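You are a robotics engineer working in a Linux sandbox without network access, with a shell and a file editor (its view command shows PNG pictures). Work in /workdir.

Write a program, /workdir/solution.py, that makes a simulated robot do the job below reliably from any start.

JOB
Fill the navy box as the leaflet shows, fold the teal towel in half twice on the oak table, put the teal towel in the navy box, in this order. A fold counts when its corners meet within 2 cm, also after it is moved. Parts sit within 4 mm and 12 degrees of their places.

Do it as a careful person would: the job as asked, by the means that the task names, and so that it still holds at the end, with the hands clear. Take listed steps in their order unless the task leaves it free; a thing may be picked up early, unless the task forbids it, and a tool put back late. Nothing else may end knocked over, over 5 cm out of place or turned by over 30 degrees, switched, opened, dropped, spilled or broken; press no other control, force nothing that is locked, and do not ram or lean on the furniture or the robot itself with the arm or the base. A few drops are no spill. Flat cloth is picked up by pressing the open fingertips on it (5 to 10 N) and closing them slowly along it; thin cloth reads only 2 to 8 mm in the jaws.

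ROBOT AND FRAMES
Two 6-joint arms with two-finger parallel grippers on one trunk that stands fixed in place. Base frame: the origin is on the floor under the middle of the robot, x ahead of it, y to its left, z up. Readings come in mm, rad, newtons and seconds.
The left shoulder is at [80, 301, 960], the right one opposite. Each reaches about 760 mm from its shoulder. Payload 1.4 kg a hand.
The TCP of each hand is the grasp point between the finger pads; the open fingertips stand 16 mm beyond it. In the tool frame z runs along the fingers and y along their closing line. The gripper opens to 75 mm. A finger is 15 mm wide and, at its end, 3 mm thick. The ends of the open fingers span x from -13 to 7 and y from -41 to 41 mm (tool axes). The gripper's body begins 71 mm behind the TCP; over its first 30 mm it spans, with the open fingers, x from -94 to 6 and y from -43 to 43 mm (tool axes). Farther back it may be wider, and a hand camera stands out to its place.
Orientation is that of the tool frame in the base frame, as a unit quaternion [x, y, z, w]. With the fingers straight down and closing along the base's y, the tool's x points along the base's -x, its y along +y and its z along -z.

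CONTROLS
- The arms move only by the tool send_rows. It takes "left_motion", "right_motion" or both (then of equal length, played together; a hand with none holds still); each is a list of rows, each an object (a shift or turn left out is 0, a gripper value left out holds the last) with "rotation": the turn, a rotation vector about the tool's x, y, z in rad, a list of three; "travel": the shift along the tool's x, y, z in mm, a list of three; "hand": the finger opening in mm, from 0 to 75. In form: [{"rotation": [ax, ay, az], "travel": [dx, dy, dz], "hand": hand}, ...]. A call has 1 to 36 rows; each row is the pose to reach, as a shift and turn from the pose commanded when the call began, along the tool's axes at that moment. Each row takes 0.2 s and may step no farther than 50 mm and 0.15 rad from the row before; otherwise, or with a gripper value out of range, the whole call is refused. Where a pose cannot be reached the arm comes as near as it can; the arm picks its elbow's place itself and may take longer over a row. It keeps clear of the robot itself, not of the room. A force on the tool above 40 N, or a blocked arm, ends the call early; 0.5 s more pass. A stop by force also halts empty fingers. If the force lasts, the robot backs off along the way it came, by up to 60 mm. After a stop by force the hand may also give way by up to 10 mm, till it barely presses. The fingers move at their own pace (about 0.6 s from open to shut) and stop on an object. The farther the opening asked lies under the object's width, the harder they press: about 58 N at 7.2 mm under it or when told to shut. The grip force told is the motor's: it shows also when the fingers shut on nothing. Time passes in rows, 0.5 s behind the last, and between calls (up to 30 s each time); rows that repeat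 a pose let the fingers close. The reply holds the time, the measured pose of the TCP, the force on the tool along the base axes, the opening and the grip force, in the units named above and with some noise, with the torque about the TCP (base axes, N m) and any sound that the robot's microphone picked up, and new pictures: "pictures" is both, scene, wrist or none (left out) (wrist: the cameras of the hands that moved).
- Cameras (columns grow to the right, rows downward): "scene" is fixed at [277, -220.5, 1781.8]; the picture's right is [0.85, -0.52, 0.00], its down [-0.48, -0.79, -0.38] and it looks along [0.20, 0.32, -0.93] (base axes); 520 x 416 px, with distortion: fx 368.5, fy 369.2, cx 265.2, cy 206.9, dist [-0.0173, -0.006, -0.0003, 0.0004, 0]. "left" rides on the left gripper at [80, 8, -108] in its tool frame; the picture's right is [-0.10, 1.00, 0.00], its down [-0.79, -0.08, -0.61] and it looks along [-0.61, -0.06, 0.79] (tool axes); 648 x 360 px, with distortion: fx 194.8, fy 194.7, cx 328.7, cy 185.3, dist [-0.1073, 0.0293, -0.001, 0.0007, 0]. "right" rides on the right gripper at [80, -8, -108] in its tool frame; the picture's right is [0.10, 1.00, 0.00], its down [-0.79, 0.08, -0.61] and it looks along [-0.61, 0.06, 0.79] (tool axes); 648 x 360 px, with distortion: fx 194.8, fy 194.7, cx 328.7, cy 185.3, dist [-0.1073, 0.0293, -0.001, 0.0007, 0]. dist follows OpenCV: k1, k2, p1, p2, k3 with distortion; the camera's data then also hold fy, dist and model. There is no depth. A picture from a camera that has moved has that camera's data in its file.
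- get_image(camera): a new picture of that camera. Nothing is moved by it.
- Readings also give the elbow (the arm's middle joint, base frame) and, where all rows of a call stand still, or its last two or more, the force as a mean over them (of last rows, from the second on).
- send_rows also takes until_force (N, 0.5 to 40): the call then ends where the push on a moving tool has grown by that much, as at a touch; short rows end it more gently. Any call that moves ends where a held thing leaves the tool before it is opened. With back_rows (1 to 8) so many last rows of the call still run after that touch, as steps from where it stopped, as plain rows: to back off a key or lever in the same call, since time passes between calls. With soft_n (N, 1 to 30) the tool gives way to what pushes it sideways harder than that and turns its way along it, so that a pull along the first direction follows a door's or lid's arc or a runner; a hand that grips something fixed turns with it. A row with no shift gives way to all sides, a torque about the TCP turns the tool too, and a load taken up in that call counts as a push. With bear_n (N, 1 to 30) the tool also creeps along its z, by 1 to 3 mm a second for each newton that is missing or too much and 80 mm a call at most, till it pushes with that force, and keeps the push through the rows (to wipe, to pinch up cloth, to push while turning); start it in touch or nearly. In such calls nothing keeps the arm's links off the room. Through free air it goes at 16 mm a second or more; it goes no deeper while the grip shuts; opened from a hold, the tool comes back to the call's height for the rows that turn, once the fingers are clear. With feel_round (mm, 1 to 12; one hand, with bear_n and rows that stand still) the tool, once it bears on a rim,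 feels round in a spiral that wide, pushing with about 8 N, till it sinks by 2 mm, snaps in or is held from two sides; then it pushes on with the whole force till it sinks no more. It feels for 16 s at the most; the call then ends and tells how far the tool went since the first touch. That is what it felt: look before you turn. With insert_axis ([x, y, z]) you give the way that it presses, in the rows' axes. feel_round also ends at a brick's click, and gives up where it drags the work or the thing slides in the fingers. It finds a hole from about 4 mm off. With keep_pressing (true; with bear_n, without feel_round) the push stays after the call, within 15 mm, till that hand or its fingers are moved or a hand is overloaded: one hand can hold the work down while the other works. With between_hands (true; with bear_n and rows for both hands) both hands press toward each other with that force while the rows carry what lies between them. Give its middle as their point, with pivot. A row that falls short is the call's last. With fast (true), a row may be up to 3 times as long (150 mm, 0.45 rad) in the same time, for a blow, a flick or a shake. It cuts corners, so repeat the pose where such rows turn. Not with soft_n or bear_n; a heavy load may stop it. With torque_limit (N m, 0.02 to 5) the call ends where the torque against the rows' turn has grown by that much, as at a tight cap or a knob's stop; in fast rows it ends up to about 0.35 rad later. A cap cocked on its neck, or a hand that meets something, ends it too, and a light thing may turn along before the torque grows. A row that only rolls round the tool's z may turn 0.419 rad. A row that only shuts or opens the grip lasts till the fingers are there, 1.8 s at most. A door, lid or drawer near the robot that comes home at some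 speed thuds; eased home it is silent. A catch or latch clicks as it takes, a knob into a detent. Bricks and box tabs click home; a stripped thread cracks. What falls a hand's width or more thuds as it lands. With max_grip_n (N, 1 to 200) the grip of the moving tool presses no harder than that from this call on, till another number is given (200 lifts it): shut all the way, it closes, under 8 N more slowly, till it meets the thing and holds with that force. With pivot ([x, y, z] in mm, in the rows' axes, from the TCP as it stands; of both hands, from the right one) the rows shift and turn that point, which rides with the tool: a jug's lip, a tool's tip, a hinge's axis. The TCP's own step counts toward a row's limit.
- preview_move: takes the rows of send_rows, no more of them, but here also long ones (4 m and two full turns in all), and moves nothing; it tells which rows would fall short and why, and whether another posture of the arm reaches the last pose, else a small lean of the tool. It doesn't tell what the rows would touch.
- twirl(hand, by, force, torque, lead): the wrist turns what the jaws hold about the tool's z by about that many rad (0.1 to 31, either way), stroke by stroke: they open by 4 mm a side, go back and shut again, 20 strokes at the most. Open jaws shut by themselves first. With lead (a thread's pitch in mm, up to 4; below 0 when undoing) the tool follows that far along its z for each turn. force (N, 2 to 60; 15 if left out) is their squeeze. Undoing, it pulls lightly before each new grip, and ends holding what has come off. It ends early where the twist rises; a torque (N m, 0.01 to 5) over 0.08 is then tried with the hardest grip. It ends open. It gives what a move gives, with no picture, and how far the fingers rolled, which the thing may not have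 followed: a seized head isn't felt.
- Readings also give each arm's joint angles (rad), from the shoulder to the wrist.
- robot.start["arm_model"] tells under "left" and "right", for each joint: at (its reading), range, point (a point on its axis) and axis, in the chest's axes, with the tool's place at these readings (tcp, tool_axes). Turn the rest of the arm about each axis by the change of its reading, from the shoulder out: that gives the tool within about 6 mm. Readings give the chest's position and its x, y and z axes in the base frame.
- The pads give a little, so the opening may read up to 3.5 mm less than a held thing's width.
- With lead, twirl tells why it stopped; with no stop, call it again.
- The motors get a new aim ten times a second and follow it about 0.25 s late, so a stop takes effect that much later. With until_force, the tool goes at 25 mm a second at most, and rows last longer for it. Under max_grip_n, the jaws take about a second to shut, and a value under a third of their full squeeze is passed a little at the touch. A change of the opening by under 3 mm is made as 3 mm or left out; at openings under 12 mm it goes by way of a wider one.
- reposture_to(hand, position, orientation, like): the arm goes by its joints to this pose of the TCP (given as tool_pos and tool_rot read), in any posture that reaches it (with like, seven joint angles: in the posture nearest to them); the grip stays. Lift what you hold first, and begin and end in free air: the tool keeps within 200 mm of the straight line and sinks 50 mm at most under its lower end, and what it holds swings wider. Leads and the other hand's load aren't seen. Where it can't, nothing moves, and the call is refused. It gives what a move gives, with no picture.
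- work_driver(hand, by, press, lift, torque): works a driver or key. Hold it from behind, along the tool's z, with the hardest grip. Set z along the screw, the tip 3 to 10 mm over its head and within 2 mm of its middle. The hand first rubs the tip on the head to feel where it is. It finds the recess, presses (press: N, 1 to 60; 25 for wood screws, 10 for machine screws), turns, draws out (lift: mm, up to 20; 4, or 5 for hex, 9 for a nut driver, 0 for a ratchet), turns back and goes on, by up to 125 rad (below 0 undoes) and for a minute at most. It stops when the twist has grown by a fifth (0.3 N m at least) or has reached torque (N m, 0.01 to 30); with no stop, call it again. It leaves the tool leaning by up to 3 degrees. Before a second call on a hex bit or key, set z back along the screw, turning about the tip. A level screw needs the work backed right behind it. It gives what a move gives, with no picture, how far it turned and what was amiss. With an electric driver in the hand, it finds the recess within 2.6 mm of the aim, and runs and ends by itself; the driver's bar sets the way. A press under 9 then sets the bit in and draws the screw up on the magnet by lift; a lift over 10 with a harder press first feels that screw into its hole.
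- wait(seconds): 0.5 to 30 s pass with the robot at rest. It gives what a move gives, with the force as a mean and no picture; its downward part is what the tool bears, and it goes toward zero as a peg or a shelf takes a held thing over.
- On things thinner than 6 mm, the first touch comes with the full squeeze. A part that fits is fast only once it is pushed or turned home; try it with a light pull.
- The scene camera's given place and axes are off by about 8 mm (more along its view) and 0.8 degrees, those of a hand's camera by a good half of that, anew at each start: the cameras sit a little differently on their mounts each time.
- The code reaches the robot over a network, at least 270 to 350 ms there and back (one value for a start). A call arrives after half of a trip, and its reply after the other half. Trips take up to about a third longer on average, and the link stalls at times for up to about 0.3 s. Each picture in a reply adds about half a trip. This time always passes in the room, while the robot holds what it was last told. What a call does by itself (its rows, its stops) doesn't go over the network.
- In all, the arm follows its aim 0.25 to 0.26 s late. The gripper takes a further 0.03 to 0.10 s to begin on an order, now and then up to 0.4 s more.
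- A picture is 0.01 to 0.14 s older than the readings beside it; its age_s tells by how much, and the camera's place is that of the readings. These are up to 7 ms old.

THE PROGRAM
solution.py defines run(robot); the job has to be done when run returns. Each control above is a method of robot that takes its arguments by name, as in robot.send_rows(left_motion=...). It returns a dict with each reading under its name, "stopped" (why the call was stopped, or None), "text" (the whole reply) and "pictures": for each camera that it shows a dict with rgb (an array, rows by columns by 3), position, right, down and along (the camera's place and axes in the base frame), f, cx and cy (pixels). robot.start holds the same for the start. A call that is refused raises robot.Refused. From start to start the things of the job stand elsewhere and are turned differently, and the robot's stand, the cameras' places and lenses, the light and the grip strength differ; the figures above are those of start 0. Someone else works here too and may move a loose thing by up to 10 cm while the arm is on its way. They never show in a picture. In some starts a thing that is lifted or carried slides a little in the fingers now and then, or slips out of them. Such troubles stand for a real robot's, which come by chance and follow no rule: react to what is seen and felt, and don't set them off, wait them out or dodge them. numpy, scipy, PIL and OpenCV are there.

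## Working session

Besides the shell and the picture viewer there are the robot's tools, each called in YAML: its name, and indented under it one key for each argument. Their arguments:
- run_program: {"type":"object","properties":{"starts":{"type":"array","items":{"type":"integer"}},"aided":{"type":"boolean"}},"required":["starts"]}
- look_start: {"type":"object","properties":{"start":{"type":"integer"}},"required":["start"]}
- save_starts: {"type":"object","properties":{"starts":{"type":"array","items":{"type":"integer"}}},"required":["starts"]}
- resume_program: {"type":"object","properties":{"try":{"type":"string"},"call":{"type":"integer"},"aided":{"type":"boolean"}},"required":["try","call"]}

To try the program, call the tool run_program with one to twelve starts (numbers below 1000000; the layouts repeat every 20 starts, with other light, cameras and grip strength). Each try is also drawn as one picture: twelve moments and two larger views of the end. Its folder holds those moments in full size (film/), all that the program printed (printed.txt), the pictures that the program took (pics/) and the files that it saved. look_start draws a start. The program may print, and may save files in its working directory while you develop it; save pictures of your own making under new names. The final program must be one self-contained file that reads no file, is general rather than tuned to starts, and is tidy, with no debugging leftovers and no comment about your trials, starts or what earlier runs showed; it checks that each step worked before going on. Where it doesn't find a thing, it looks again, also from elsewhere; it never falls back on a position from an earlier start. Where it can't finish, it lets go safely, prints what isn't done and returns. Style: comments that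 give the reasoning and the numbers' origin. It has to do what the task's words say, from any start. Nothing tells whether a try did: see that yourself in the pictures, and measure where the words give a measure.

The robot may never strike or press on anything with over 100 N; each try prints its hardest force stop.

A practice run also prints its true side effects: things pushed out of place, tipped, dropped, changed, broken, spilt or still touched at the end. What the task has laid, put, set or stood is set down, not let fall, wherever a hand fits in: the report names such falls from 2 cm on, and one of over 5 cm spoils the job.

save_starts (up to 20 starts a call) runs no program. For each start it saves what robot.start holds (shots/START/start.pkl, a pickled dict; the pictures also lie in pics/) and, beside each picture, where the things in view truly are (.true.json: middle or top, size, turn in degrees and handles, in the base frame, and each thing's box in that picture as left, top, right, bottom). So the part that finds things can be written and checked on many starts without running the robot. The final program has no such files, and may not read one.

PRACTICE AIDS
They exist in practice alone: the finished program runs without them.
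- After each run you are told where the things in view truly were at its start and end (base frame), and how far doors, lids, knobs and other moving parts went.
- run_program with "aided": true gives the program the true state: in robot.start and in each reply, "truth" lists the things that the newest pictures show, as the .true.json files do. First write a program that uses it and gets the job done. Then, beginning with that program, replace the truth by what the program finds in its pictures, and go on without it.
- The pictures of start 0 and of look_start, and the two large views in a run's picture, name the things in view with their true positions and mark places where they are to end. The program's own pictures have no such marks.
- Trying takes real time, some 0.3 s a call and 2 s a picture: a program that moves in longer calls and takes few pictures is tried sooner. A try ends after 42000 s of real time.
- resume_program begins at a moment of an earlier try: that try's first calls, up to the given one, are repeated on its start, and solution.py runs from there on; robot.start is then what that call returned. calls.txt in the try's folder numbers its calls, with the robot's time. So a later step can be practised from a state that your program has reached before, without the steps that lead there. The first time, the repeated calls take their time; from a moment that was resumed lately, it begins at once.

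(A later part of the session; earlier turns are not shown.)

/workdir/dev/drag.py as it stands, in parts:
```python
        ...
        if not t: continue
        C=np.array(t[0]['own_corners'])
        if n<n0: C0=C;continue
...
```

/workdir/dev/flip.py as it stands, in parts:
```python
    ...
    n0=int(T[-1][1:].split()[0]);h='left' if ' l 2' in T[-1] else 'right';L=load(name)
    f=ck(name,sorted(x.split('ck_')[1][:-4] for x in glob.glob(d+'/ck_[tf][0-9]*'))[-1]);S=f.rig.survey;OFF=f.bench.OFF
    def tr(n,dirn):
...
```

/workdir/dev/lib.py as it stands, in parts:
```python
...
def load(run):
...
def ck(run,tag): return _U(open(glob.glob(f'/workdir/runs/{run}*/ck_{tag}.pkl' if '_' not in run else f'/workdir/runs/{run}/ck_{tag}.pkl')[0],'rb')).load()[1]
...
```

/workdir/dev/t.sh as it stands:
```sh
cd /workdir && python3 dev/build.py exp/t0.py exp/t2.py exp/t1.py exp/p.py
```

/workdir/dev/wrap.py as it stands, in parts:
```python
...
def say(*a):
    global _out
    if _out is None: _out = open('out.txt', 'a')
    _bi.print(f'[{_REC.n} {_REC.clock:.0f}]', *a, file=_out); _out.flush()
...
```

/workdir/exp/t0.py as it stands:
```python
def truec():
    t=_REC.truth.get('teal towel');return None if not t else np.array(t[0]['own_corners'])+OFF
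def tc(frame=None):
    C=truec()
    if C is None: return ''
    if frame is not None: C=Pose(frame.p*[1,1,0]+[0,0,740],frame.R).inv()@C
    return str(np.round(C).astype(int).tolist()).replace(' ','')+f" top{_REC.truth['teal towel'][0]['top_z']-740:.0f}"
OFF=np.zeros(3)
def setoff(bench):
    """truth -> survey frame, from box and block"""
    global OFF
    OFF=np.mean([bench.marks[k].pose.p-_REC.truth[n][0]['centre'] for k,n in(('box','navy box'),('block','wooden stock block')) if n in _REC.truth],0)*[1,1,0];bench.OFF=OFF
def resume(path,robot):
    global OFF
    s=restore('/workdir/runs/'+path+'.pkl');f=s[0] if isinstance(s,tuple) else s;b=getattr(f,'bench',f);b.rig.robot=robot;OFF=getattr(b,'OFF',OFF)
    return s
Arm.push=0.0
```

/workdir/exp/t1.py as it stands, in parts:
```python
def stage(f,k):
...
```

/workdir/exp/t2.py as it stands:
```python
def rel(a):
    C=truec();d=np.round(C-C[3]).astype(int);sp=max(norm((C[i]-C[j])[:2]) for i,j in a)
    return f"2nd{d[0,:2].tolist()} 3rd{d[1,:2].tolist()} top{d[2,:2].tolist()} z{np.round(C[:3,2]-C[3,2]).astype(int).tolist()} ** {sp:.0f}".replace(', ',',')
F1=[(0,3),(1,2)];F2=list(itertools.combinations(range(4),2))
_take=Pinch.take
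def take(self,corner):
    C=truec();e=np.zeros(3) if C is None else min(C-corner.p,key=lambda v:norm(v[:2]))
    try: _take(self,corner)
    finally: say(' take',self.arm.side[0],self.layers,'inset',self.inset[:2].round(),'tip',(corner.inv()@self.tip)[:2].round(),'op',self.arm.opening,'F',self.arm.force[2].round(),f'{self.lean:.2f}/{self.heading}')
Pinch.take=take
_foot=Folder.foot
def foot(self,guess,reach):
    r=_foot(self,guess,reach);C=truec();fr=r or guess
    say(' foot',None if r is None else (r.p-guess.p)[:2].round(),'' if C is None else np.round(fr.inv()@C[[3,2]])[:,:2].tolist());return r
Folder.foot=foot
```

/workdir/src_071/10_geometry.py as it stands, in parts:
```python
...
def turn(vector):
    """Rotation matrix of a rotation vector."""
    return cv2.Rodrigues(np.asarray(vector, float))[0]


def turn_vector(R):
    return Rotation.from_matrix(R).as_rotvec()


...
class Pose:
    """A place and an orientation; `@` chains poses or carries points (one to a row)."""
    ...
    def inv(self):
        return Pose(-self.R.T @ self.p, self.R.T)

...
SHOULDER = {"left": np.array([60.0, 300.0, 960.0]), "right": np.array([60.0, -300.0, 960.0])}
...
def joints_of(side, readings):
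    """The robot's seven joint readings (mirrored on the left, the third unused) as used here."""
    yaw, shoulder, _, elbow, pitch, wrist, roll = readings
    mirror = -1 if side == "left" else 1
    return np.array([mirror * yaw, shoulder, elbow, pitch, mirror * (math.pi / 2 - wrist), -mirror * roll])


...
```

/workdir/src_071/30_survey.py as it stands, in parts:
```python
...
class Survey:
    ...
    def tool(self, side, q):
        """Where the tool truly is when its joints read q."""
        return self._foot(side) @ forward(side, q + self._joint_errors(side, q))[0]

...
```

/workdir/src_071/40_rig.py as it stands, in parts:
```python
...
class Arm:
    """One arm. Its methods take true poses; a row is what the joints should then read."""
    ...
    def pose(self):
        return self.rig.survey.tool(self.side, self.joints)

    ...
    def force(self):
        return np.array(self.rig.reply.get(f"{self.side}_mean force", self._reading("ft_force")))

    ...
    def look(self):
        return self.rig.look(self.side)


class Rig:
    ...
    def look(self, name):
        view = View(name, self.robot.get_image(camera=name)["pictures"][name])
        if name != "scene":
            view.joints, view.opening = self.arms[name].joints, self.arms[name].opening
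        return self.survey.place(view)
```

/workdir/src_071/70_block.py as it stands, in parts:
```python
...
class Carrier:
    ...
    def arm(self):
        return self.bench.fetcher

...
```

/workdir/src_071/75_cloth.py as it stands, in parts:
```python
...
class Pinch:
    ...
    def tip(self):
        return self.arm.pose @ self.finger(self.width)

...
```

View /workdir/view/a.png

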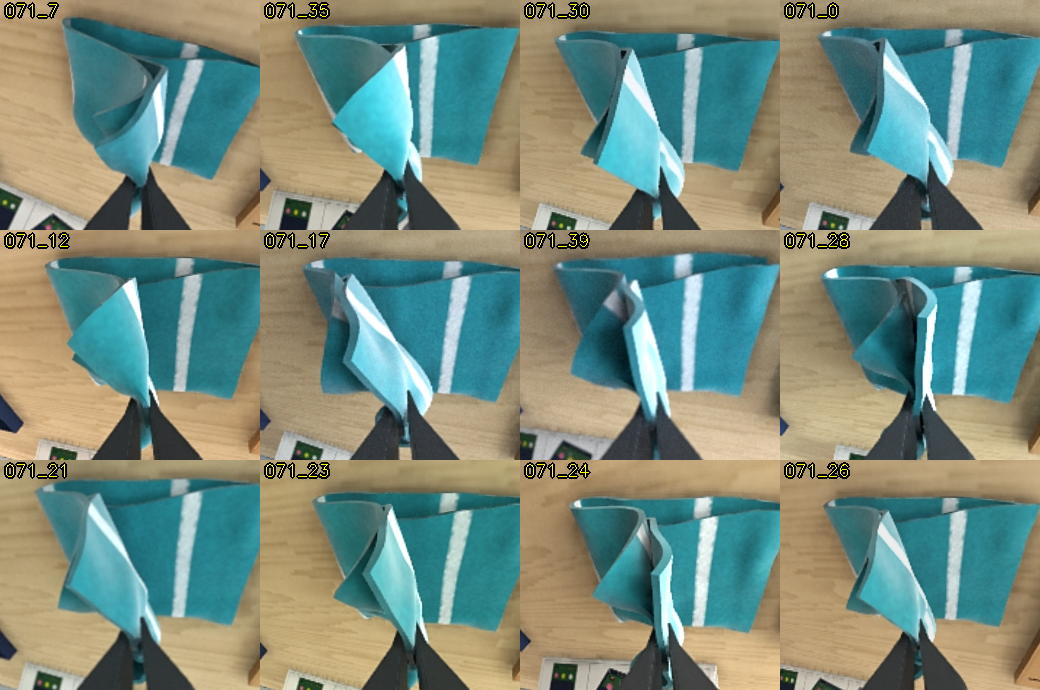

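```bash
cd /workdir && cat dev/lib.py exp/wrap.py dev/build.py exp/t1.py; cat exp/p.py; sed -n 262,272p runs/071_start7/calls.txt | cut -c1-150
```

```text
import glob,pickle,sys,json
for _f in sorted(glob.glob('/workdir/src/*.py')): exec(compile(open(_f).read(),_f,'exec'))
from show import mont,lab,scat
np.set_printoptions(precision=2,suppress=True,linewidth=170)
def load(run):
    import os
    f=open(glob.glob(f'/workdir/runs/{run}*/log.pkl' if '_' not in run else f'/workdir/runs/{run}/log.pkl')[0],'rb');L=[]
    while True:
        try: n,name,kw,r=pickle.load(f)
        except EOFError: return L
        for v in r['pictures'].values(): v['rgb']=cv2.imdecode(v['rgb'],1)
        if name=='get_image': r={**L[-1][3],**r}
        L.append((n,name,kw,r))
def mk(r,h):
    v=View(h,r['pictures'][h])
    if h!='scene':
        v.joints=joints_of(h,r[h+'_joint angles']);v.read=forward(h,v.joints)[0];v.opening=r[h+'_gripper_width']
    return v
def old(run):
    return pickle.load(open(f'/workdir/runs/{run}/log.pkl','rb'))
def top(v,pose,z,xr,yr,sc=3):
    xs=np.arange(xr[0],xr[1],1/sc);ys=np.arange(yr[1],yr[0],-1/sc)
    P=np.stack(np.broadcast_arrays(xs[None,:],ys[:,None],z),-1)
    return np.clip(v.colours(v.project(pose@P)),0,255).astype(np.uint8)[...,::-1].copy()
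def shot(s):
    st=pickle.load(open(f'/workdir/shots/{s}/start.pkl','rb'));T={}
    for c in('left','right','scene'):
        for t in json.load(open(f'/workdir/shots/{s}/pics/000_{c}.true.json'))['things']:
            if 'centre' in t: T[t['name']]=t
    return st,T
class _U(pickle.Unpickler):
    def persistent_load(self,k): return None if k in('robot','none') else globals()[k[2:]]
def ck(run,tag): return _U(open(glob.glob(f'/workdir/runs/{run}*/ck_{tag}.pkl' if '_' not in run else f'/workdir/runs/{run}/ck_{tag}.pkl')[0],'rb')).load()[1]
def vw(L,n,survey,h=None):
    r=[x for x in L if x[0]>=n and x[1]=='get_image'][0][3];h=h or list(r['pictures'])[0]
    return survey.place(mk(r,h))
def draw(v,pts,crop,sc=6,cols=((0,255,255),(255,0,255),(255,255,0),(0,0,255))):
    im=cv2.resize(np.clip(v.rgb,0,255).astype(np.uint8)[crop[1]:crop[3],crop[0]:crop[2],::-1],None,fx=sc,fy=sc,interpolation=cv2.INTER_CUBIC)
    for P,c in zip(pts,cols):
        for p in np.atleast_2d(P): cv2.circle(im,tuple(int(x) for x in (p-crop[:2]+0.5)*sc),1,c,-1)
    return im
def aims(L,h):
    """per send_rows call of this arm: n, list of aim joints per row, reading joints"""
    aim=forward(h,joints_of(h,L[0][3][h+'_joint angles']))[0];out=[]
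    for n,name,kw,r in L[1:]:
        q=joints_of(h,r[h+'_joint angles'])
        if name=='send_rows' and h+'_motion' in kw:
            ps=[aim@Pose(x['travel'],turn(x['rotation'])) for x in kw[h+'_motion']]
            out.append((n,[inverse(h,aim)]+[inverse(h,p) for p in ps],q,r));aim=ps[-1]
        if name=='reposture_to' and kw['hand']==h: aim=Pose(kw['position'],Rotation.from_quat(kw['orientation']).as_matrix())
        elif name=='send_rows' and r['stopped']: aim=forward(h,q)[0]
    return out
"""python3 dev/build.py [final | exp files...]"""
import glob,sys
s=''.join(open(f).read() for f in sorted(glob.glob('/workdir/src/*.py')))
if sys.argv[1:]!=['final']:
    for f in sys.argv[1:]: s+='\n\n'+open(f).read()
    s+=open('/workdir/dev/wrap.py').read()
compile(s,'solution.py','exec')
open('/workdir/solution.py','w').write(s);print(len(s.split('\n')),'lines')
def stage(f,k):
    try: (f.first_fold,f.second_fold,f.lay_in_box)[k]()
    except Lost: say('LOST');f.put_down();f.find();raise
    f.find();C=truec()
    ex=''
    if k==0:
        d=np.round(C[0]-C[3]),np.round(C[1]-C[2]);ex=f'L{d[0][:2]} R{d[1][:2]} gap{(f.bench.box.inv()@C[1:3])[:,1].min()-125:.0f}'
    else: ex=rel(F2)
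    if k==2: ex+=f' bay{(f.bench.box.inv()@f.frame.p-BAY_MIDDLE)[:2].round()}'
    say('STAGE',k,f.size.round(),ex);checkpoint(f'f{k+1}',f)
def run(robot):
    bench=Bench(robot);bench.look_round();setoff(bench);Carrier(bench).put_aside();checkpoint('look',bench)
    f=Folder(bench);f.find();say('open',f.size.round())
    body(f)
def film(arm,rows,ops,step):
    for k in range(0,len(rows),step):
        arm.play(rows[k:k+step],ops if np.isscalar(ops) else ops[k:k+step]);arm.look();C=truec()
        say(' op',arm.opening,'tip',np.round(arm.pose@[6,arm.opening/2,16]-C[3]),'3rd',np.round(C[1]-C[3]),'top',np.round(C[2]-C[3]))
_carry=Folder.carry;N=[0]
def carry(f,poses,speed,*a):
    N[0]+=1
    if N[0]!=2: return _carry(f,poses,speed,*a)
    p=f.pinches[0];film(p.arm,p.rows(paced(through(poses),speed)),0,3)
def let_go(f,*steps):
    p=f.pinches[0];rows,ops=p.release(*steps);film(p.arm,rows,ops,2);f.rig.play({p.arm:p.rise()});p.arm.look();f.pinches=[]
def run(robot):
    f=resume('058_start6/ck_t1',robot);f.find();Folder.carry=carry;Folder.let_go=let_go;stage(f,1)
262 530.7 s send_rows
263 532.7 s send_rows
264 533.9 s send_rows
265 539.0 s send_rows
266 544.7 s send_rows
267 545.0 s get_image
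268 548.3 s send_rows
269 550.7 s send_rows
270 553.0 s send_rows
271 555.2 s send_rows
272 555.5 s get_imagecat: exp/wrap.py: No such file or directory
```

```bash
cd /workdir && cat src/40_rig.py
```

```text
# ---------------------------------------------------------------- moving the arms

ROW_SHIFT = 38.0  # mm and
ROW_TURN = 0.12   # rad to a row, which leaves room for the lead under the limits of 50 and 0.15
MAX_ROWS = 36
WIDE_OPEN = 75.0
# Dry friction leaves a moving joint about this far behind its aim.
JOINT_LAG = np.array([0.0025, 0.0065, 0.006, 0.0035, 0.002, 0.002])
JOINT_STIFFNESS = np.array([80e3, 80e3, 80e3, 10e3, 10e3, 10e3])  # N mm for each rad off its aim
SAFE_Z = TABLE_Z + 120  # the TCP's height at which the fingers clear the tees by 2 cm
REACH_MARGIN = 0.06     # rad to spare in every joint


class Trouble(Exception):
    """A step that could not be done; the text says which."""


def paced(path, speed):
    """Poses, a row apart, along path(share). The pace builds up and dies down over two rows,
    as the soft joints would swing after a sudden start."""
    shares = np.linspace(0, 1, 41)
    poses = [path(share) for share in shares]
    steps = np.array([a.twist_to(b) for a, b in zip(poses, poses[1:])])
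    cost = np.r_[0, np.cumsum(np.maximum(np.linalg.norm(steps[:, :3], axis=1) / ROW_TURN,
                                         np.linalg.norm(steps[:, 3:], axis=1) / speed) + 1e-9)]
    pace = np.ones(math.ceil(cost[-1]) + (cost[-1] > 1))
    if len(pace) > 2:
        pace[[0, -1]] = 0.5
    return [path(share) for share in np.interp(np.cumsum(pace) / pace.sum() * cost[-1], cost, shares)]


def holding(point, R, at):
    """The tool pose with axes R that brings its own point `at` to a point."""
    return Pose(point - R @ at, R)


class Arm:
    """One arm. Its methods take true poses; a row is what the joints should then read."""

    def __init__(self, rig, side):
        self.rig, self.side = rig, side
        self.halted()
        self.adrift = False
        self.barred = []  # joint angles that the robot would not go to, for its own body

    def halted(self):
        """A stop has set the aim to about where the arm is."""
        self.aim = forward(self.side, self.joints)[0]
        self.wanted, self.lead = self.joints, np.zeros(6)
        self.droop = np.zeros(6)  # the twist by which the aim must lie off to bear a load
        self.push = 0.0           # N that the fingertips are to press down with
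        self.adrift = True

    def _reading(self, name):
        return self.rig.reply[f"{self.side}_{name}"]

    @property
    def joints(self):
        return joints_of(self.side, self._reading("joint angles"))

    @property
    def pose(self):
        return self.rig.survey.tool(self.side, self.joints)

    @property
    def opening(self):
        return float(self._reading("gripper_width"))

    @property
    def force(self):
        return np.array(self.rig.reply.get(f"{self.side}_mean force", self._reading("ft_force")))

    def bearing(self, point):
        x, y, _ = point - SHOULDER[self.side]
        return math.atan2(y, x)

    def slack(self, pose):
        q = self.rig.survey.joints_for(self.side, pose)
        return min(joint_slack(q), stand_gap(self.side, q) / 100, *(norm(q - bar) - 0.15 for bar in self.barred))

    def eased(self, pose, about=FINGERTIP, margin=REACH_MARGIN):
        """The pose, leant away from or toward the arm's foot no farther than its reach needs."""
        point = pose @ about
        axis = unit(np.cross(point - SHOULDER[self.side], UP))
        tried = []
        for angle in sorted(np.arange(-30, 65) * 0.02, key=abs):
            leant = holding(point, turn(axis * angle) @ pose.R, about)
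            tried.append((self.slack(leant), leant))
            if tried[-1][0] >= margin:
                break
        return max(tried, key=lambda option: option[0])[1]

    def row(self, pose):
        q = self.rig.survey.joints_for(self.side, pose)
        if joint_slack(q) < -0.02:
            raise Trouble(f"the {self.side} arm cannot reach {np.round(pose.p)}")
        return q

    def line(self, q0, q1, speed=ROW_SHIFT):
        """Rows along a straight line."""
        start, end = forward(self.side, q0)[0], forward(self.side, q1)[0]
        rows = [inverse(self.side, pose) for pose in paced(lambda share: start.blend(end, share), speed)]
        return rows if min(map(joint_slack, rows)) > -0.022 else self.swing(q0, q1, speed)

    def swing(self, q0, q1, speed=ROW_SHIFT):
        """Rows round the arm's foot: bearing, distance, height and the wrist's joints change
        evenly. Unlike a straight line, this stays within reach and within the joints' ranges."""
        side = self.side
        p0, p1 = ((forward(side, q)[0].p - SHOULDER[side]) @ about_z(q[0]) for q in (q0, q1))

        def path(share):
            q = q0 + (q1 - q0) * share
            by_joints = forward(side, q)[0]
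            even = Pose(SHOULDER[side] + about_z(q[0]) @ (p0 + (p1 - p0) * share), by_joints.R)
            return by_joints.blend(even, np.clip(joint_slack(inverse(side, even)) / 0.04 + 0.5, 0, 1))

        return [inverse(side, pose) for pose in paced(path, speed)]

    def route(self, pose, height=SAFE_Z):
        """Rows up to a height, round to above a pose and down to it."""
        now = self.rig.survey.tool(self.side, self.wanted)
        rows = [self.wanted]
        if now.p[2] < height - 5:
            rows += self.line(rows[-1], self.row(self.eased(now.at_height(height))))
        if pose.p[2] < height - 5:
            rows += self.swing(rows[-1], self.row(self.eased(pose.at_height(height))))
            return rows[1:] + self.line(rows[-1], self.row(pose), 25)
        return rows[1:] + self.swing(rows[-1], self.row(pose))

    def aim_for(self, q):
        """The pose to ask for: each joint is led by its lag, the way it is going, and by as
        much as it yields under the push. Merely aiming lower would make the soft wrist skid."""
        self.lead = np.clip(self.lead + (q - self.wanted) * 10, -JOINT_LAG, JOINT_LAG)
        self.wanted = q
        tool, points, axes = forward(self.side, q)
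        levers = np.cross(axes, tool @ FINGERTIP - points)[:, 2]
        return forward(self.side, q + self.lead - self.push * levers / JOINT_STIFFNESS)[0].nudged(self.droop)

    def play(self, rows, opening=None, **options):
        return self.rig.play({self: (rows, opening)}, **options)

    def move(self, pose, speed=ROW_SHIFT, opening=None):
        return self.play(self.line(self.wanted, self.row(self.eased(pose, margin=0.0)), speed), opening)

    def travel(self, pose, opening=None, height=SAFE_Z):
        self.droop = np.zeros(6)
        whole = self.play(self.route(pose, height), opening)
        if whole and self.adrift:
            self.anchor()
        return whole

    def grip(self, opening, **options):
        """Work the fingers. The lead is taken back, or the joints would creep on toward it."""
        self.lead = np.zeros(6)
        return self.play([self.wanted], opening, **options)

    def anchor(self):
        """Rows count from the last aim, which a stop leaves unknown by some millimetres.
        A move by the joints to where the arm already is sets it anew."""
        q = self.joints
        aim = forward(self.side, q)[0]
        try:
            self.rig.reply = self.rig.robot.reposture_to(
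                hand=self.side, position=aim.p.tolist(), like=list(self._reading("joint angles")),
                orientation=Rotation.from_matrix(aim.R).as_quat().tolist())
        except self.rig.robot.Refused:
            return
        self.aim, self.wanted, self.lead, self.adrift = aim, q, np.zeros(6), False

    def settle(self, pose, within, back=0.0):
        """In free air: if the TCP has missed its place, aim off by as much. Friction holds a
        joint that is to turn back, so for fine work the hand comes down again from `back`."""
        miss = self.pose.twist_to(pose)
        if norm(miss[3:]) > within:
            self.droop = self.droop + miss
            high, low = self.row(self.eased(pose.raised(back), margin=0.0)), self.wanted
            self.play([high, high] + self.line(high, low, 5))

    def approach(self, pose, speed, within=2.0):
        """Lower the open fingers round a thing. Tells whether they got there freely: closing on
        something that they stand on would wedge them with great force."""
        if not self.move(pose, speed) or self.force[2] > 4 and self.pose.p[2] > pose.p[2] + 3:
            return False
        if norm(self.pose.p - pose.p) < 9:
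            self.settle(pose, within, 9)
        return norm(self.pose.p - pose.p) < 4.5

    def set_down(self):
        """Lower what the fingers hold till it touches, let go and rise."""
        if self._reading("finger_force") > 5:
            self.droop = np.zeros(6)
            low = self.row(self.eased(self.pose.at_height(TABLE_Z + 18)))
            self.play(self.line(self.wanted, low, 5), 0, until_force=8)
            self.grip(min(self.opening + 24, WIDE_OPEN))
            self.move(self.pose.raised(60), 15)

    def needs(self, view, seen):
        """A point or pose in a picture just taken, as this arm's readings need it."""
        return self.pose @ view.tool.inv() @ seen

    def look(self):
        return self.rig.look(self.side)


class Rig:
    """The robot, its last reply and what has been learnt about its errors."""

    def __init__(self, robot):
        self.robot = robot
        self.reply = robot.start
        self.survey = Survey()
        self.left, self.right = Arm(self, "left"), Arm(self, "right")
        self.arms = {"left": self.left, "right": self.right}

    def play(self, tracks, **options):
        """Send each arm its rows and its opening, one number or one to a row. The shorter
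        track waits at its end. Tells whether all rows were run."""
        steps, last = [], {arm: arm.aim for arm in tracks}
        for k in range(max(len(rows) for rows, _ in tracks.values())):
            aims = {arm: arm.aim_for(rows[min(k, len(rows) - 1)]) for arm, (rows, _) in tracks.items()}
            twists = [last[arm].twist_to(aims[arm]) for arm in tracks]
            pieces = 1 + int(max(max(norm(t[:3]) / 0.145, norm(t[3:]) / 48) for t in twists))
            steps += [(k, {arm: last[arm].blend(aims[arm], (n + 1) / pieces) for arm in tracks})
                      for n in range(pieces)]
            last = aims
        for first in range(0, len(steps), MAX_ROWS):
            chunk = steps[first:first + MAX_ROWS]
            motions = {}
            for arm, (_, opening) in tracks.items():
                rows = motions[f"{arm.side}_motion"] = []
                for k, aims in chunk:
                    step = arm.aim.inv() @ aims[arm]
                    rows.append({"rotation": turn_vector(step.R).tolist(), "travel": step.p.tolist()})
                    if opening is not None:
                        rows[-1]["hand"] = float(np.ravel(opening)[min(k, np.size(opening) - 1)])
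                arm.aim = chunk[-1][1][arm]
            self.reply = self.robot.send_rows(**motions, **options)
            for arm in tracks:
                if re.search(f"{arm.side} hand out of reach.*robot's body", self.reply["text"]):
                    arm.barred.append(arm.joints)
            if self.reply["stopped"] or "out of reach" in self.reply["text"]:
                # A stop holds both arms where they are, also one that had no rows.
                for arm in self.arms.values() if self.reply["stopped"] else tracks:
                    arm.halted()
                return False
        return True

    def look(self, name):
        view = View(name, self.robot.get_image(camera=name)["pictures"][name])
        if name != "scene":
            view.joints, view.opening = self.arms[name].joints, self.arms[name].opening
        return self.survey.place(view)
```

```bash
cd /workdir && cat dev/wrap.py | head -70; cat > exp/p.py <<'E'
def run(robot):
    import pickle,os
    name='071_start'+os.getcwd().split('start')[-1].split('_')[0].split('/')[0]
    f=open(f'/workdir/runs/{name}/log.pkl','rb');L={}
    while True:
        try: n,nm,kw,r=pickle.load(f)
        except EOFError: break
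        L[n]=kw
    n0=int([l for l in open(f'/workdir/runs/{name}/out.txt') if ' 2 inset' in l][-1][1:].split()[0])
    key=list(L[n0+4])[0];h=key.split('_')[0]
    def show(tag):
        robot.get_image(camera=h);C=truec();say(tag,'3rd',np.round(C[1]-C[3]),'top',np.round(C[2]-C[3]),'b',C[3].round())
    show('0')
    for n,step in((n0+4,1),(n0+5,4)):
        P=[Pose(x['travel'],turn(x['rotation'])) for x in L[n][key]];last=Pose([0,0,0])
        for k in range(0,len(P),step):
            rows=[]
            for j in range(k,min(k+step,len(P))):
                s=last.inv()@P[j];rows.append({**L[n][key][j],'rotation':turn_vector(s.R).tolist(),'travel':s.p.tolist()})
            last=P[j];r=robot.send_rows(**{key:rows});show(f"op{r[h+'_gripper_width']}")
E
sh dev/t.sh
```

```text
# ================================================================ DEV WRAPPER (not in the final program)
import pickle as _pickle, sys as _sys, types as _types, traceback as _tb, os as _os, time as _time, builtins as _bi, io as _io
np.set_printoptions(precision=2, suppress=True, linewidth=200)
_out = None
def say(*a):
    global _out
    if _out is None: _out = open('out.txt', 'a')
    _bi.print(f'[{_REC.n} {_REC.clock:.0f}]', *a, file=_out); _out.flush()
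class _P(_pickle.Pickler):
    def persistent_id(self, o):
        if isinstance(o, Rec): return 'robot'
        if isinstance(o, np.ndarray) and o.dtype == np.float32 and o.size > 500000: return 'none'
        if isinstance(o, (type, _types.FunctionType)) and globals().get(getattr(o, '__name__', '')) is o and getattr(o, '__module__', None) == __name__: return 'g:' + o.__name__
class _U(_pickle.Unpickler):
    def persistent_load(self, k): return _REC if k == 'robot' else None if k == 'none' else globals()[k[2:]]
def checkpoint(tag, state):
    _P(open(f'ck_{tag}.pkl', 'wb')).dump((_REC.n, state)); say('checkpoint', tag)
def restore(path):
    n, state = _U(open(path, 'rb')).load(); _REC.n = n
    return state
class Rec:
    def __init__(s, robot):
        s.r = robot; s.n = 0; s.start = robot.start; s.Refused = robot.Refused; s.clock = 0; s.truth = {}
        s.f = open('log.pkl', 'wb'); s.note('start', {}, robot.start)
    def note(s, name, kw, r):
        s.clock = r.get('clock', s.clock)
        if r.get('pictures'):
            seen = {}
            for t in r.get('truth', []) or []:
                if 'top' in t: continue
                seen.setdefault(t['name'], []).append(t)
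            s.truth.update(seen); s.seen = seen
        q = dict(r); q['pictures'] = {k: {**v, 'rgb': cv2.imencode('.png', v['rgb'])[1]} for k, v in (r.get('pictures') or {}).items()}
        _pickle.dump((s.n, name, kw, q), s.f); s.f.flush()
    def __getattr__(s, name):
        f = getattr(s.r, name)
        def g(**kw):
            r = f(**kw)
            if name != 'preview_move' or True: s.n += 1
            s.note(name, kw, r)
            if name == 'send_rows' and (r['stopped'] or 'out of reach' in r['text']):
                say('  !', r['stopped'], [l for l in r['text'].split('\n') if 'out of reach' in l])
            return r
        return g
_real_run = run
def run(robot):
    global _REC
    _REC = Rec(robot); t0 = _time.time()
    try: _real_run(_REC)
    except Exception: say(_tb.format_exc()); _bi.print(_tb.format_exc()[-400:])
    say('real', round(_time.time() - t0))
2463 lines
```

resume_program:
  try: "071_start7"
  call: 268
  aided: true

```text
start 7: the program ran to its end; ended at 567 s after 21 calls; force stops 0; side effects: none; picture: runs/072_start7/film.png
truly, at the start (base frame, mm): white gift ball middle [679.0, 74.0, 761.0], turned -90.0 degrees; yellow gift ball middle [656.0, -32.0, 761.0], turned 56.0 degrees; pink gift ball middle [439.0, 84.0, 761.0], turned -15.0 degrees; orange golf tee middle [280.0, -72.0, 781.0], turned -88.0 degrees; orange golf tee middle [315.0, -70.0, 781.0], turned -88.0 degrees; orange golf tee middle [351.0, -68.0, 781.0], turned -88.0 degrees; orange golf tee middle [387.0, -67.0, 781.0], turned -88.0 degrees; silver pitch repairer middle [435.0, -65.0, 782.0], turned -88.0 degrees; red ball marker middle [485.0, -63.0, 766.0], turned -88.0 degrees; teal towel middle [435.0, -338.0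, 743.0], its own corners [[302.0, -132.0, 743.0], [282.0, -512.0, 743.0], [559.0, -538.0, 743.0], [580.0, -158.0, 745.0]], 100% lying open; oak table top [590.0, -350.0, 740.0], turned -90.0 degrees; navy box top [511.0, -685.0, 746.0], turned -90.0 degrees; wooden stock block middle [384.0, -30.0, 751.0], turned -88.0 degrees
truly, at the end (base frame, mm): white gift ball middle [377.0, -610.0, 777.0], turned 108.0 degrees; yellow gift ball middle [377.0, -685.0, 777.0], turned 62.0 degrees; pink gift ball middle [377.0, -760.0, 777.0], turned -83.0 degrees; orange golf tee middle [318.0, -675.0, 781.0], turned -161.0 degrees; orange golf tee middle [319.0, -645.0, 781.0], turned 176.0 degrees; orange golf tee middle [319.0, -614.0, 781.0], turned 178.0 degrees; orange golf tee middle [317.0, -582.0, 781.0], turned -175.0 degrees; silver pitch repairer middle [318.0, -717.0, 782.0], turned 90.0 degrees; red ball marker middle [318.0, -773.0, 766.0], turned -90.0 degrees; teal towel middle [368.0, -210.0, 754.0], its own corners [[300.0, -120.0, 748.0], [311.0, -100.0, 756.0], [314.0, -124.0, 766.0], [300.0, -129.0, 743.0]], 28% lying open; oak table top [590.0, -350.0, 740.0], turned -90.0 degrees; navy box top [511.0, -685.0, 746.0], turned -90.0 degrees; wooden stock block middle [383.0, 18.0, 751.0], turned -87.0 degrees
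```

```bash
cd /workdir && cat runs/072_start7/out.txt; cat dev/pics.py; python3 dev/pics.py 072 4 1 right 1-21 crop=190,0,450,230
```

```text
[1 548] 0 3rd [ 27. -39.  59.] top [ 23. -52.  43.] b [ 301. -129.  743.]
[3 550] op21.5 3rd [12.  9. 47.] top [ 14. -36.  47.] b [ 300. -129.  743.]
[5 551] op34.5 3rd [10. 10. 49.] top [13. -6. 43.] b [ 300. -129.  743.]
[7 553] op47.3 3rd [10. 11. 49.] top [13. -1. 37.] b [ 300. -129.  743.]
[9 556] op60.3 3rd [11. 14. 46.] top [14.  2. 32.] b [ 300. -129.  743.]
[11 557] op60.3 3rd [10. 22. 31.] top [13.  5. 23.] b [ 300. -129.  743.]
[13 558] op60.3 3rd [11. 26. 24.] top [13.  5. 22.] b [ 300. -129.  743.]
[15 560] op60.3 3rd [11. 29. 13.] top [14.  5. 23.] b [ 300. -129.  743.]
[17 562] op60.3 3rd [11. 29. 13.] top [14.  5. 23.] b [ 300. -129.  743.]
[19 564] op60.3 3rd [11. 29. 13.] top [14.  5. 23.] b [ 300. -129.  743.]
[21 566] op60.3 3rd [11. 29. 13.] top [14.  5. 23.] b [ 300. -129.  743.]
[21 566] real 49
"""python3 dev/pics.py run cols scale cams n n-m ... [crop=x0,y0,x1,y1] [scrop=...]"""
from lib import *
L=load(sys.argv[1]);cams=sys.argv[4];crop={};ns=[]
for x in sys.argv[5:]:
    if '=' in x: crop[x.split('=')[0]]=[int(v) for v in x.split('=')[1].split(',')]
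    else: ns+=list(range(int(x.split('-')[0]),int(x.split('-')[-1])+1))
ims=[];sc=float(sys.argv[3])
for n,name,kw,r in L:
    if n in ns:
        for h,p in r['pictures'].items():
            if h[0] not in cams: continue
            im=p['rgb'][...,::-1];c=crop.get('scrop' if h=='scene' else 'crop')
            if c: im=im[c[1]:c[3],c[0]:c[2]]
            ims.append(lab(cv2.resize(im,None,fx=sc,fy=sc,interpolation=cv2.INTER_CUBIC if sc>1 else cv2.INTER_AREA),f'{n}{h[0]}'))
mont(ims,int(sys.argv[2]))
```

View /workdir/view/a.png

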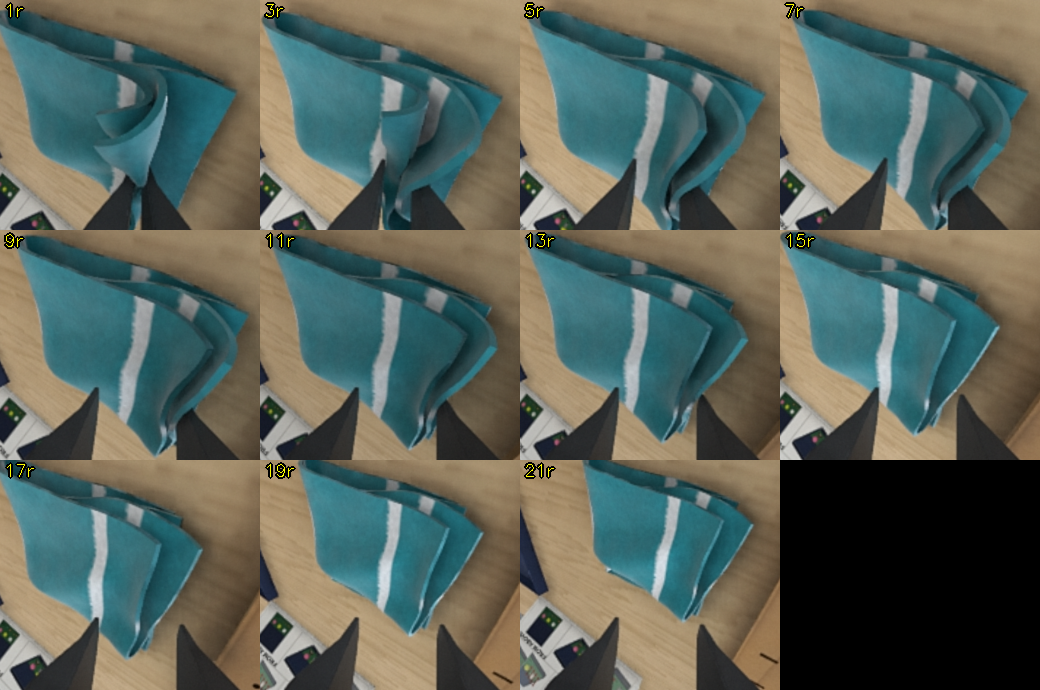

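```bash
cd /workdir; cat > dev/flip2.py <<'E'
from lib import *
rows=[]
for run in sys.argv[1:]:
  for d in sorted(glob.glob(f'/workdir/runs/{run}*')):
    name=d.split('/')[-1];T=[l for l in open(d+'/out.txt') if ' 2 inset' in l]
    if not T: continue
    n0=int(T[-1][1:].split()[0]);h='left' if ' l 2' in T[-1] else 'right';L=load(name)
    f=ck(name,sorted(x.split('ck_')[1][:-4] for x in glob.glob(d+'/ck_[tf][0-9]*'))[-1]);S=f.rig.survey;OFF=f.bench.OFF
    def tr(n,dirn):
        for m,_,_,r in (L if dirn>0 else L[::-1]):
            t=[t for t in r.get('truth',[]) if t['name']=='teal towel'] if r['pictures'] and (m-n)*dirn>=0 else 0
            if t: return np.array(t[0]['own_corners'])+OFF
    R={n:r for n,_,_,r in L};tool=lambda n:S.tool(h,joints_of(h,R[n][h+'_joint angles']));tip=lambda n,s=1:tool(n)@[6,s*R[n][h+'_gripper_width']/2,16]
    C0=tr(n0,-1);C1=tr(n0+5,1)
    r=lambda x:str(np.round(x).astype(int).tolist()).replace(' ','')
    slip=(C1[1]-C1[2])[1]+(C0[1]-C0[2])[1]
    rows.append((slip,f"{name.replace('_start','_'):7}{h[0]} slip {slip:3.0f} R{(C0[1]-C0[2])[1]:3.0f} bite{r((tip(n0-1)-C0[2])[:2])} zin {tip(n0-1)[2]-740:.0f} zout {tip(n0-1,-1)[2]-740:.0f} F{r(R[n0-1][h+'_ft_force'])}>{r(R[n0][h+'_ft_force'])} skid{r(tip(n0)-tip(n0-1))} op {R[n0][h+'_gripper_width']} {R[n0+1][h+'_gripper_width']} mv {(C1[3]-C0[3])[1]:.0f} {T[-1].split()[-1]} br{math.degrees(math.atan2(*(tip(n0)-SHOULDER[h])[1::-1])):.0f} top{r((C1[2]-C1[3])[:2])}"))
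for s,l in sorted(rows): print(l)
E
python3 dev/flip2.py 067 068 071
```

```text
068_24 l slip  12 R 12 bite[64,46] zin 12 zout 3 F[0,0,8]>[1,-3,7] skid[4,-13,-6] op 7.0 6.2 mv -9 0.20/0.0 br-37 top[4,6]
068_28 l slip  13 R 13 bite[53,55] zin 13 zout 3 F[1,0,8]>[0,-2,5] skid[6,-9,-5] op 8.3 7.8 mv -7 0.20/0.0 br-43 top[1,4]
068_37 l slip  13 R 13 bite[53,57] zin 13 zout 4 F[-1,0,10]>[0,0,4] skid[3,-15,-6] op 6.1 5.8 mv -10 0.55/0.0 br-39 top[3,-1]
068_39 l slip  14 R 13 bite[58,57] zin 13 zout 3 F[1,-1,7]>[1,-1,4] skid[6,-13,-5] op 6.2 5.9 mv -6 0.20/0.0 br-43 top[3,0]
071_17 l slip  14 R 12 bite[57,59] zin 14 zout 4 F[-1,0,7]>[1,-2,3] skid[5,-11,-5] op 8.8 7.0 mv -2 0.50/0.0 br-36 top[0,-4]
067_11 l slip  16 R 16 bite[53,47] zin 11 zout 2 F[-2,2,6]>[0,-4,6] skid[5,-18,-4] op 7.4 6.6 mv -17 0.20/0.0 br-46 top[7,-3]
067_16 l slip  16 R 13 bite[55,64] zin 12 zout 3 F[0,-1,8]>[0,0,2] skid[5,-7,-1] op 8.2 5.9 mv -6 0.20/0.0 br-42 top[4,-5]
067_18 l slip  16 R 14 bite[54,57] zin 12 zout 2 F[0,-1,7]>[0,-2,4] skid[6,-11,-4] op 7.8 6.7 mv -6 0.30/0.0 br-38 top[8,-1]
068_17 l slip  16 R 15 bite[55,54] zin 15 zout 5 F[-1,0,8]>[-1,-4,6] skid[3,-15,-7] op 6.0 5.5 mv -9 0.55/0.0 br-38 top[-9,-11]
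071_21 l slip  16 R 15 bite[54,57] zin 12 zout 2 F[-1,0,8]>[-1,-2,6] skid[8,-18,-4] op 7.8 7.0 mv -14 0.30/0.0 br-37 top[2,2]
071_28 l slip  16 R 13 bite[49,55] zin 12 zout 3 F[1,0,8]>[1,-3,6] skid[7,-16,-6] op 6.2 5.3 mv -9 0.20/0.0 br-44 top[8,2]
068_0  l slip  17 R 14 bite[56,61] zin 12 zout 2 F[-1,1,7]>[0,-2,5] skid[6,-16,-5] op 6.5 5.2 mv -13 0.50/0.0 br-35 top[-11,2]
068_22 l slip  17 R 12 bite[54,64] zin 13 zout 3 F[-1,1,8]>[0,-2,5] skid[6,-19,-6] op 6.5 5.2 mv -9 0.30/0.0 br-45 top[0,2]
068_26 l slip  17 R 14 bite[52,61] zin 11 zout 1 F[-1,1,8]>[0,-3,7] skid[7,-17,-4] op 6.7 5.2 mv -16 0.30/0.0 br-39 top[2,6]
071_12 l slip  17 R 11 bite[56,60] zin 11 zout 1 F[1,0,8]>[1,-3,5] skid[5,-7,-1] op 8.4 7.2 mv -9 0.20/0.0 br-42 top[1,-4]
071_26 l slip  17 R 12 bite[55,55] zin 12 zout 2 F[-1,1,8]>[2,-3,6] skid[5,-14,-5] op 7.0 5.3 mv -11 0.25/0.0 br-39 top[1,4]
071_24 l slip  18 R 12 bite[63,49] zin 11 zout 1 F[0,2,8]>[0,-2,8] skid[4,-19,-5] op 6.8 6.0 mv -12 0.20/0.0 br-39 top[1,-3]
071_39 l slip  18 R 14 bite[61,55] zin 12 zout 3 F[-1,2,7]>[-1,-2,7] skid[6,-20,-5] op 6.5 5.3 mv -19 0.20/0.0 br-43 top[2,1]
067_12 l slip  19 R 13 bite[52,62] zin 10 zout 0 F[0,0,9]>[0,-3,7] skid[5,-16,-4] op 10.6 9.5 mv -19 0.20/0.0 br-43 top[-1,-9]
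067_14 l slip  19 R 12 bite[63,43] zin 8 zout 3 F[2,-3,1]>[0,-4,10] skid[-2,-1,-4] op 5.8 5.4 mv -9 0.20/0.0 br-47 top[2,-6]
068_21 l slip  19 R 14 bite[55,56] zin 11 zout 2 F[2,-1,8]>[0,-3,7] skid[8,-16,-4] op 8.1 7.4 mv -18 0.30/0.0 br-37 top[4,5]
067_10 l slip  20 R 12 bite[53,57] zin 12 zout 2 F[2,-1,8]>[0,-2,3] skid[6,-10,-3] op 8.1 7.0 mv -7 0.30/0.0 br-39 top[6,-5]
067_7  r slip  20 R 14 bite[50,60] zin 11 zout 1 F[0,1,8]>[0,-3,8] skid[7,-14,-5] op 8.7 7.2 mv -11 0.20/0.0 br-26 top[7,-4]
067_9  l slip  20 R 12 bite[53,60] zin 12 zout 3 F[-1,0,6]>[2,-3,6] skid[8,-12,-3] op 6.6 5.3 mv -15 0.20/0.0 br-41 top[3,-6]
071_23 l slip  20 R 16 bite[56,57] zin 11 zout 2 F[0,2,6]>[0,-1,5] skid[7,-14,-5] op 7.2 6.0 mv -11 0.20/0.0 br-37 top[2,3]
067_5  l slip  21 R 13 bite[52,59] zin 12 zout 2 F[0,-1,7]>[0,0,2] skid[4,-7,-3] op 8.7 6.8 mv -1 0.25/0.0 br-39 top[3,-7]
071_0  l slip  21 R 14 bite[52,58] zin 11 zout 1 F[-1,2,8]>[0,-1,6] skid[10,-10,-2] op 5.5 5.5 mv -15 0.50/0.0 br-35 top[1,4]
071_30 l slip  22 R 13 bite[53,58] zin 11 zout 1 F[-1,1,8]>[0,-4,8] skid[7,-19,-4] op 8.2 6.1 mv -20 0.30/0.0 br-40 top[-7,5]
068_23 l slip  23 R 14 bite[52,57] zin 11 zout 1 F[-1,2,8]>[0,-2,9] skid[7,-22,-5] op 7.4 6.5 mv -24 0.20/0.0 br-38 top[3,14]
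068_33 l slip  23 R 14 bite[60,57] zin 14 zout 4 F[-1,1,7]>[0,-2,3] skid[5,-5,-4] op 8.3 7.4 mv 0 0.25/0.0 br-36 top[7,5]
071_35 l slip  24 R 12 bite[51,55] zin 11 zout 1 F[0,1,7]>[0,-2,8] skid[11,-17,-3] op 6.2 5.6 mv -23 0.20/0.0 br-45 top[2,8]
067_17 l slip  28 R 17 bite[50,56] zin 13 zout 3 F[-1,0,8]>[-1,-1,6] skid[2,-18,-7] op 3.8 3.8 mv -3 0.60/0.0 br-38 top[3,-26]
067_20 l slip  28 R 13 bite[59,56] zin 11 zout 2 F[-1,1,8]>[-1,-1,6] skid[1,-17,-5] op 10.4 6.5 mv -15 0.50/0.0 br-37 top[4,-4]
068_35 l slip  30 R 12 bite[52,55] zin 11 zout 2 F[0,1,7]>[1,-4,8] skid[7,-17,-4] op 10.2 8.6 mv -21 0.20/0.0 br-45 top[3,9]
071_7  r slip  37 R 13 bite[48,59] zin 10 zout 1 F[0,1,7]>[0,-1,6] skid[10,-12,-4] op 8.4 6.4 mv -15 0.20/0.0 br-26 top[14,5]
```

```bash
cd /workdir && cat > exp/filmclose.py <<'E'
_play=Arm.play
def play(arm,rows,ops=None,**o):
    if o.get('max_grip_n')!=200 or len(rows)<8: return _play(arm,rows,ops,**o)
    def show():
        arm.look();C=truec()
        say(' op',arm.opening,'in',np.round(arm.pose@[6,arm.opening/2,16]-C0),'out',np.round(arm.pose@[6,-arm.opening/2,16]-C0)[1:],'F',arm.force.round()[1:],'up',np.round(C[1]-C0)[1:],'low',np.round(C[2]-C0)[1:],'mv',round((C[3]-C3)[1]))
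    C0=truec()[2]*[1,1,0]+[0,0,740];C3=truec()[3];show()
    for k in range(0,len(rows),2):
        _play(arm,rows[k:k+2],ops[k:k+2],**o);show()
    return True
Arm.play=play
E
cat > exp/p.py <<'E'
exec(open('/workdir/exp/filmclose.py').read())
def run(robot):
    f=resume('071_start7/ck_t1',robot);robot.get_image(camera='right');stage(f,1)
E
sh dev/t.sh
```

```text
2446 lines
```

resume_program:
  try: "071_start7"
  call: 259
  aided: true

```text
start 7: the program ran to its end; ended at 570 s after 33 calls; force stops 0; side effects: none; picture: runs/073_start7/film.png
truly, at the start (base frame, mm): white gift ball middle [679.0, 74.0, 761.0], turned -90.0 degrees; yellow gift ball middle [656.0, -32.0, 761.0], turned 56.0 degrees; pink gift ball middle [439.0, 84.0, 761.0], turned -15.0 degrees; orange golf tee middle [280.0, -72.0, 781.0], turned -88.0 degrees; orange golf tee middle [315.0, -70.0, 781.0], turned -88.0 degrees; orange golf tee middle [351.0, -68.0, 781.0], turned -88.0 degrees; orange golf tee middle [387.0, -67.0, 781.0], turned -88.0 degrees; silver pitch repairer middle [435.0, -65.0, 782.0], turned -88.0 degrees; red ball marker middle [485.0, -63.0, 766.0], turned -88.0 degrees; teal towel middle [435.0, -338.0, 743.0], its own corners [[302.0, -132.0, 743.0], [282.0, -512.0, 743.0], [559.0, -538.0, 743.0], [580.0, -158.0, 745.0]], 100% lying open; oak table top [590.0, -350.0, 740.0], turned -90.0 degrees; navy box top [511.0, -685.0, 746.0], turned -90.0 degrees; wooden stock block middle [384.0, -30.0, 751.0], turned -88.0 degrees
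truly, at the end (base frame, mm): white gift ball middle [377.0, -610.0, 777.0], turned 108.0 degrees; yellow gift ball middle [377.0, -685.0, 777.0], turned 62.0 degrees; pink gift ball middle [377.0, -760.0, 777.0], turned -83.0 degrees; orange golf tee middle [318.0, -675.0, 781.0], turned -161.0 degrees; orange golf tee middle [319.0, -645.0, 781.0], turned 176.0 degrees; orange golf tee middle [319.0, -614.0, 781.0], turned 178.0 degrees; orange golf tee middle [317.0, -582.0, 781.0], turned -175.0 degrees; silver pitch repairer middle [318.0, -717.0, 782.0], turned 90.0 degrees; red ball marker middle [318.0, -773.0, 766.0], turned -90.0 degrees; teal towel middle [368.0, -209.0, 753.0], its own corners [[301.0, -117.0, 749.0], [304.0, -115.0, 761.0], [311.0, -121.0, 765.0], [301.0, -126.0, 743.0]], 28% lying open; oak table top [590.0, -350.0, 740.0], turned -90.0 degrees; navy box top [511.0, -685.0, 746.0], turned -90.0 degrees; wooden stock block middle [383.0, 18.0, 751.0], turned -87.0 degrees
```

```bash
cd /workdir && cat runs/073_start7/out.txt | sed 's/  */ /g;s/\. /,/g;s/\.\]/]/g'; python3 dev/pics.py 073 4 1 right 5-32 crop=190,0,450,230
```

```text
[267 536] op 67.9 in [48,59,10] out [-9,1] F [0,8] up [13,8] low [0,3] mv 0
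[269 538] op 59.4 in [50,55,9] out [-3,1] F [0,4] up [13,8] low [-1,3] mv 0
[271 539] op 51.3 in [50,51,8] out [-0,1] F [-0,6] up [11,8] low [-3,3] mv -3
[273 541] op 43.5 in [51,47,8] out [4,1] F [1,7] up [7,7] low [-6,3] mv -6
[275 543] op 33.9 in [51,45,8] out [12,1] F [-0,8] up [4,7] low [-8,3] mv -10
[277 545] op 27.8 in [52,43,9] out [17,1] F [-1,7] up [3,8] low [-9,3] mv -10
[279 547] op 19.1 in [53,41,8] out [23,2] F [-2,8] up [ 3,13] low [-7,3] mv -10
[281 549] op 13.0 in [55,41,6] out [29,2] F [-3,9] up [ 4,19] low [-5,3] mv -10
[283 551] op 9.3 in [55,46,5] out [37,2] F [-2,8] up [ 7,23] low [-2,3] mv -11
[285 553] op 6.4 in [57,47,5] out [41,3] F [-2,7] up [ 8,24] low [1,3] mv -11
[285 553] take r 2 inset [57,57] tip [66,46] op 6.4 F 7.0 0.20/0.0
[292 569] STAGE 1 [138,186] 2nd[0,9] 3rd[3,11] top[10,5] z[6,18,22] ** 11
[292 569] checkpoint f2
[292 569] real 117Traceback (most recent call last):
  File "/workdir/dev/pics.py", line 15, in <module>
    mont(ims,int(sys.argv[2]))
    ~~~~^^^^^^^^^^^^^^^^^^^^^^
  File "/workdir/dev/show.py", line 4, in mont
    H=max(i.shape[0] for i in ims);W=max(i.shape[1] for i in ims)
ValueError: max() iterable argument is empty
```

View /workdir/view/a.png

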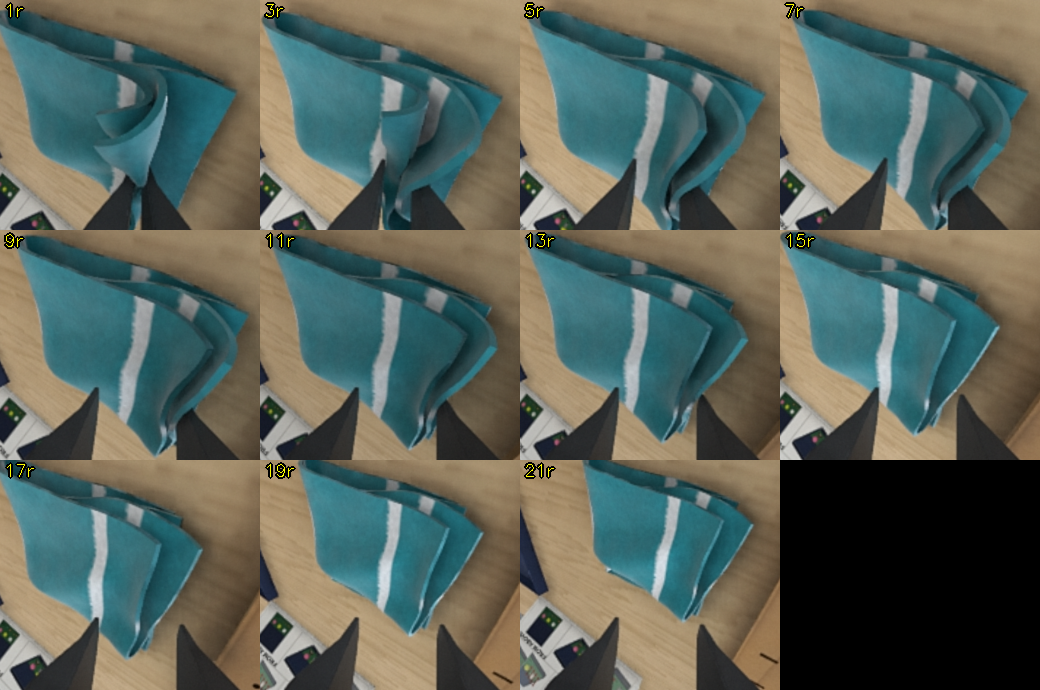

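```bash
cd /workdir && python3 dev/pics.py 073 4 1 right 267-288 crop=190,20,450,250
```

```text
(no output)
```

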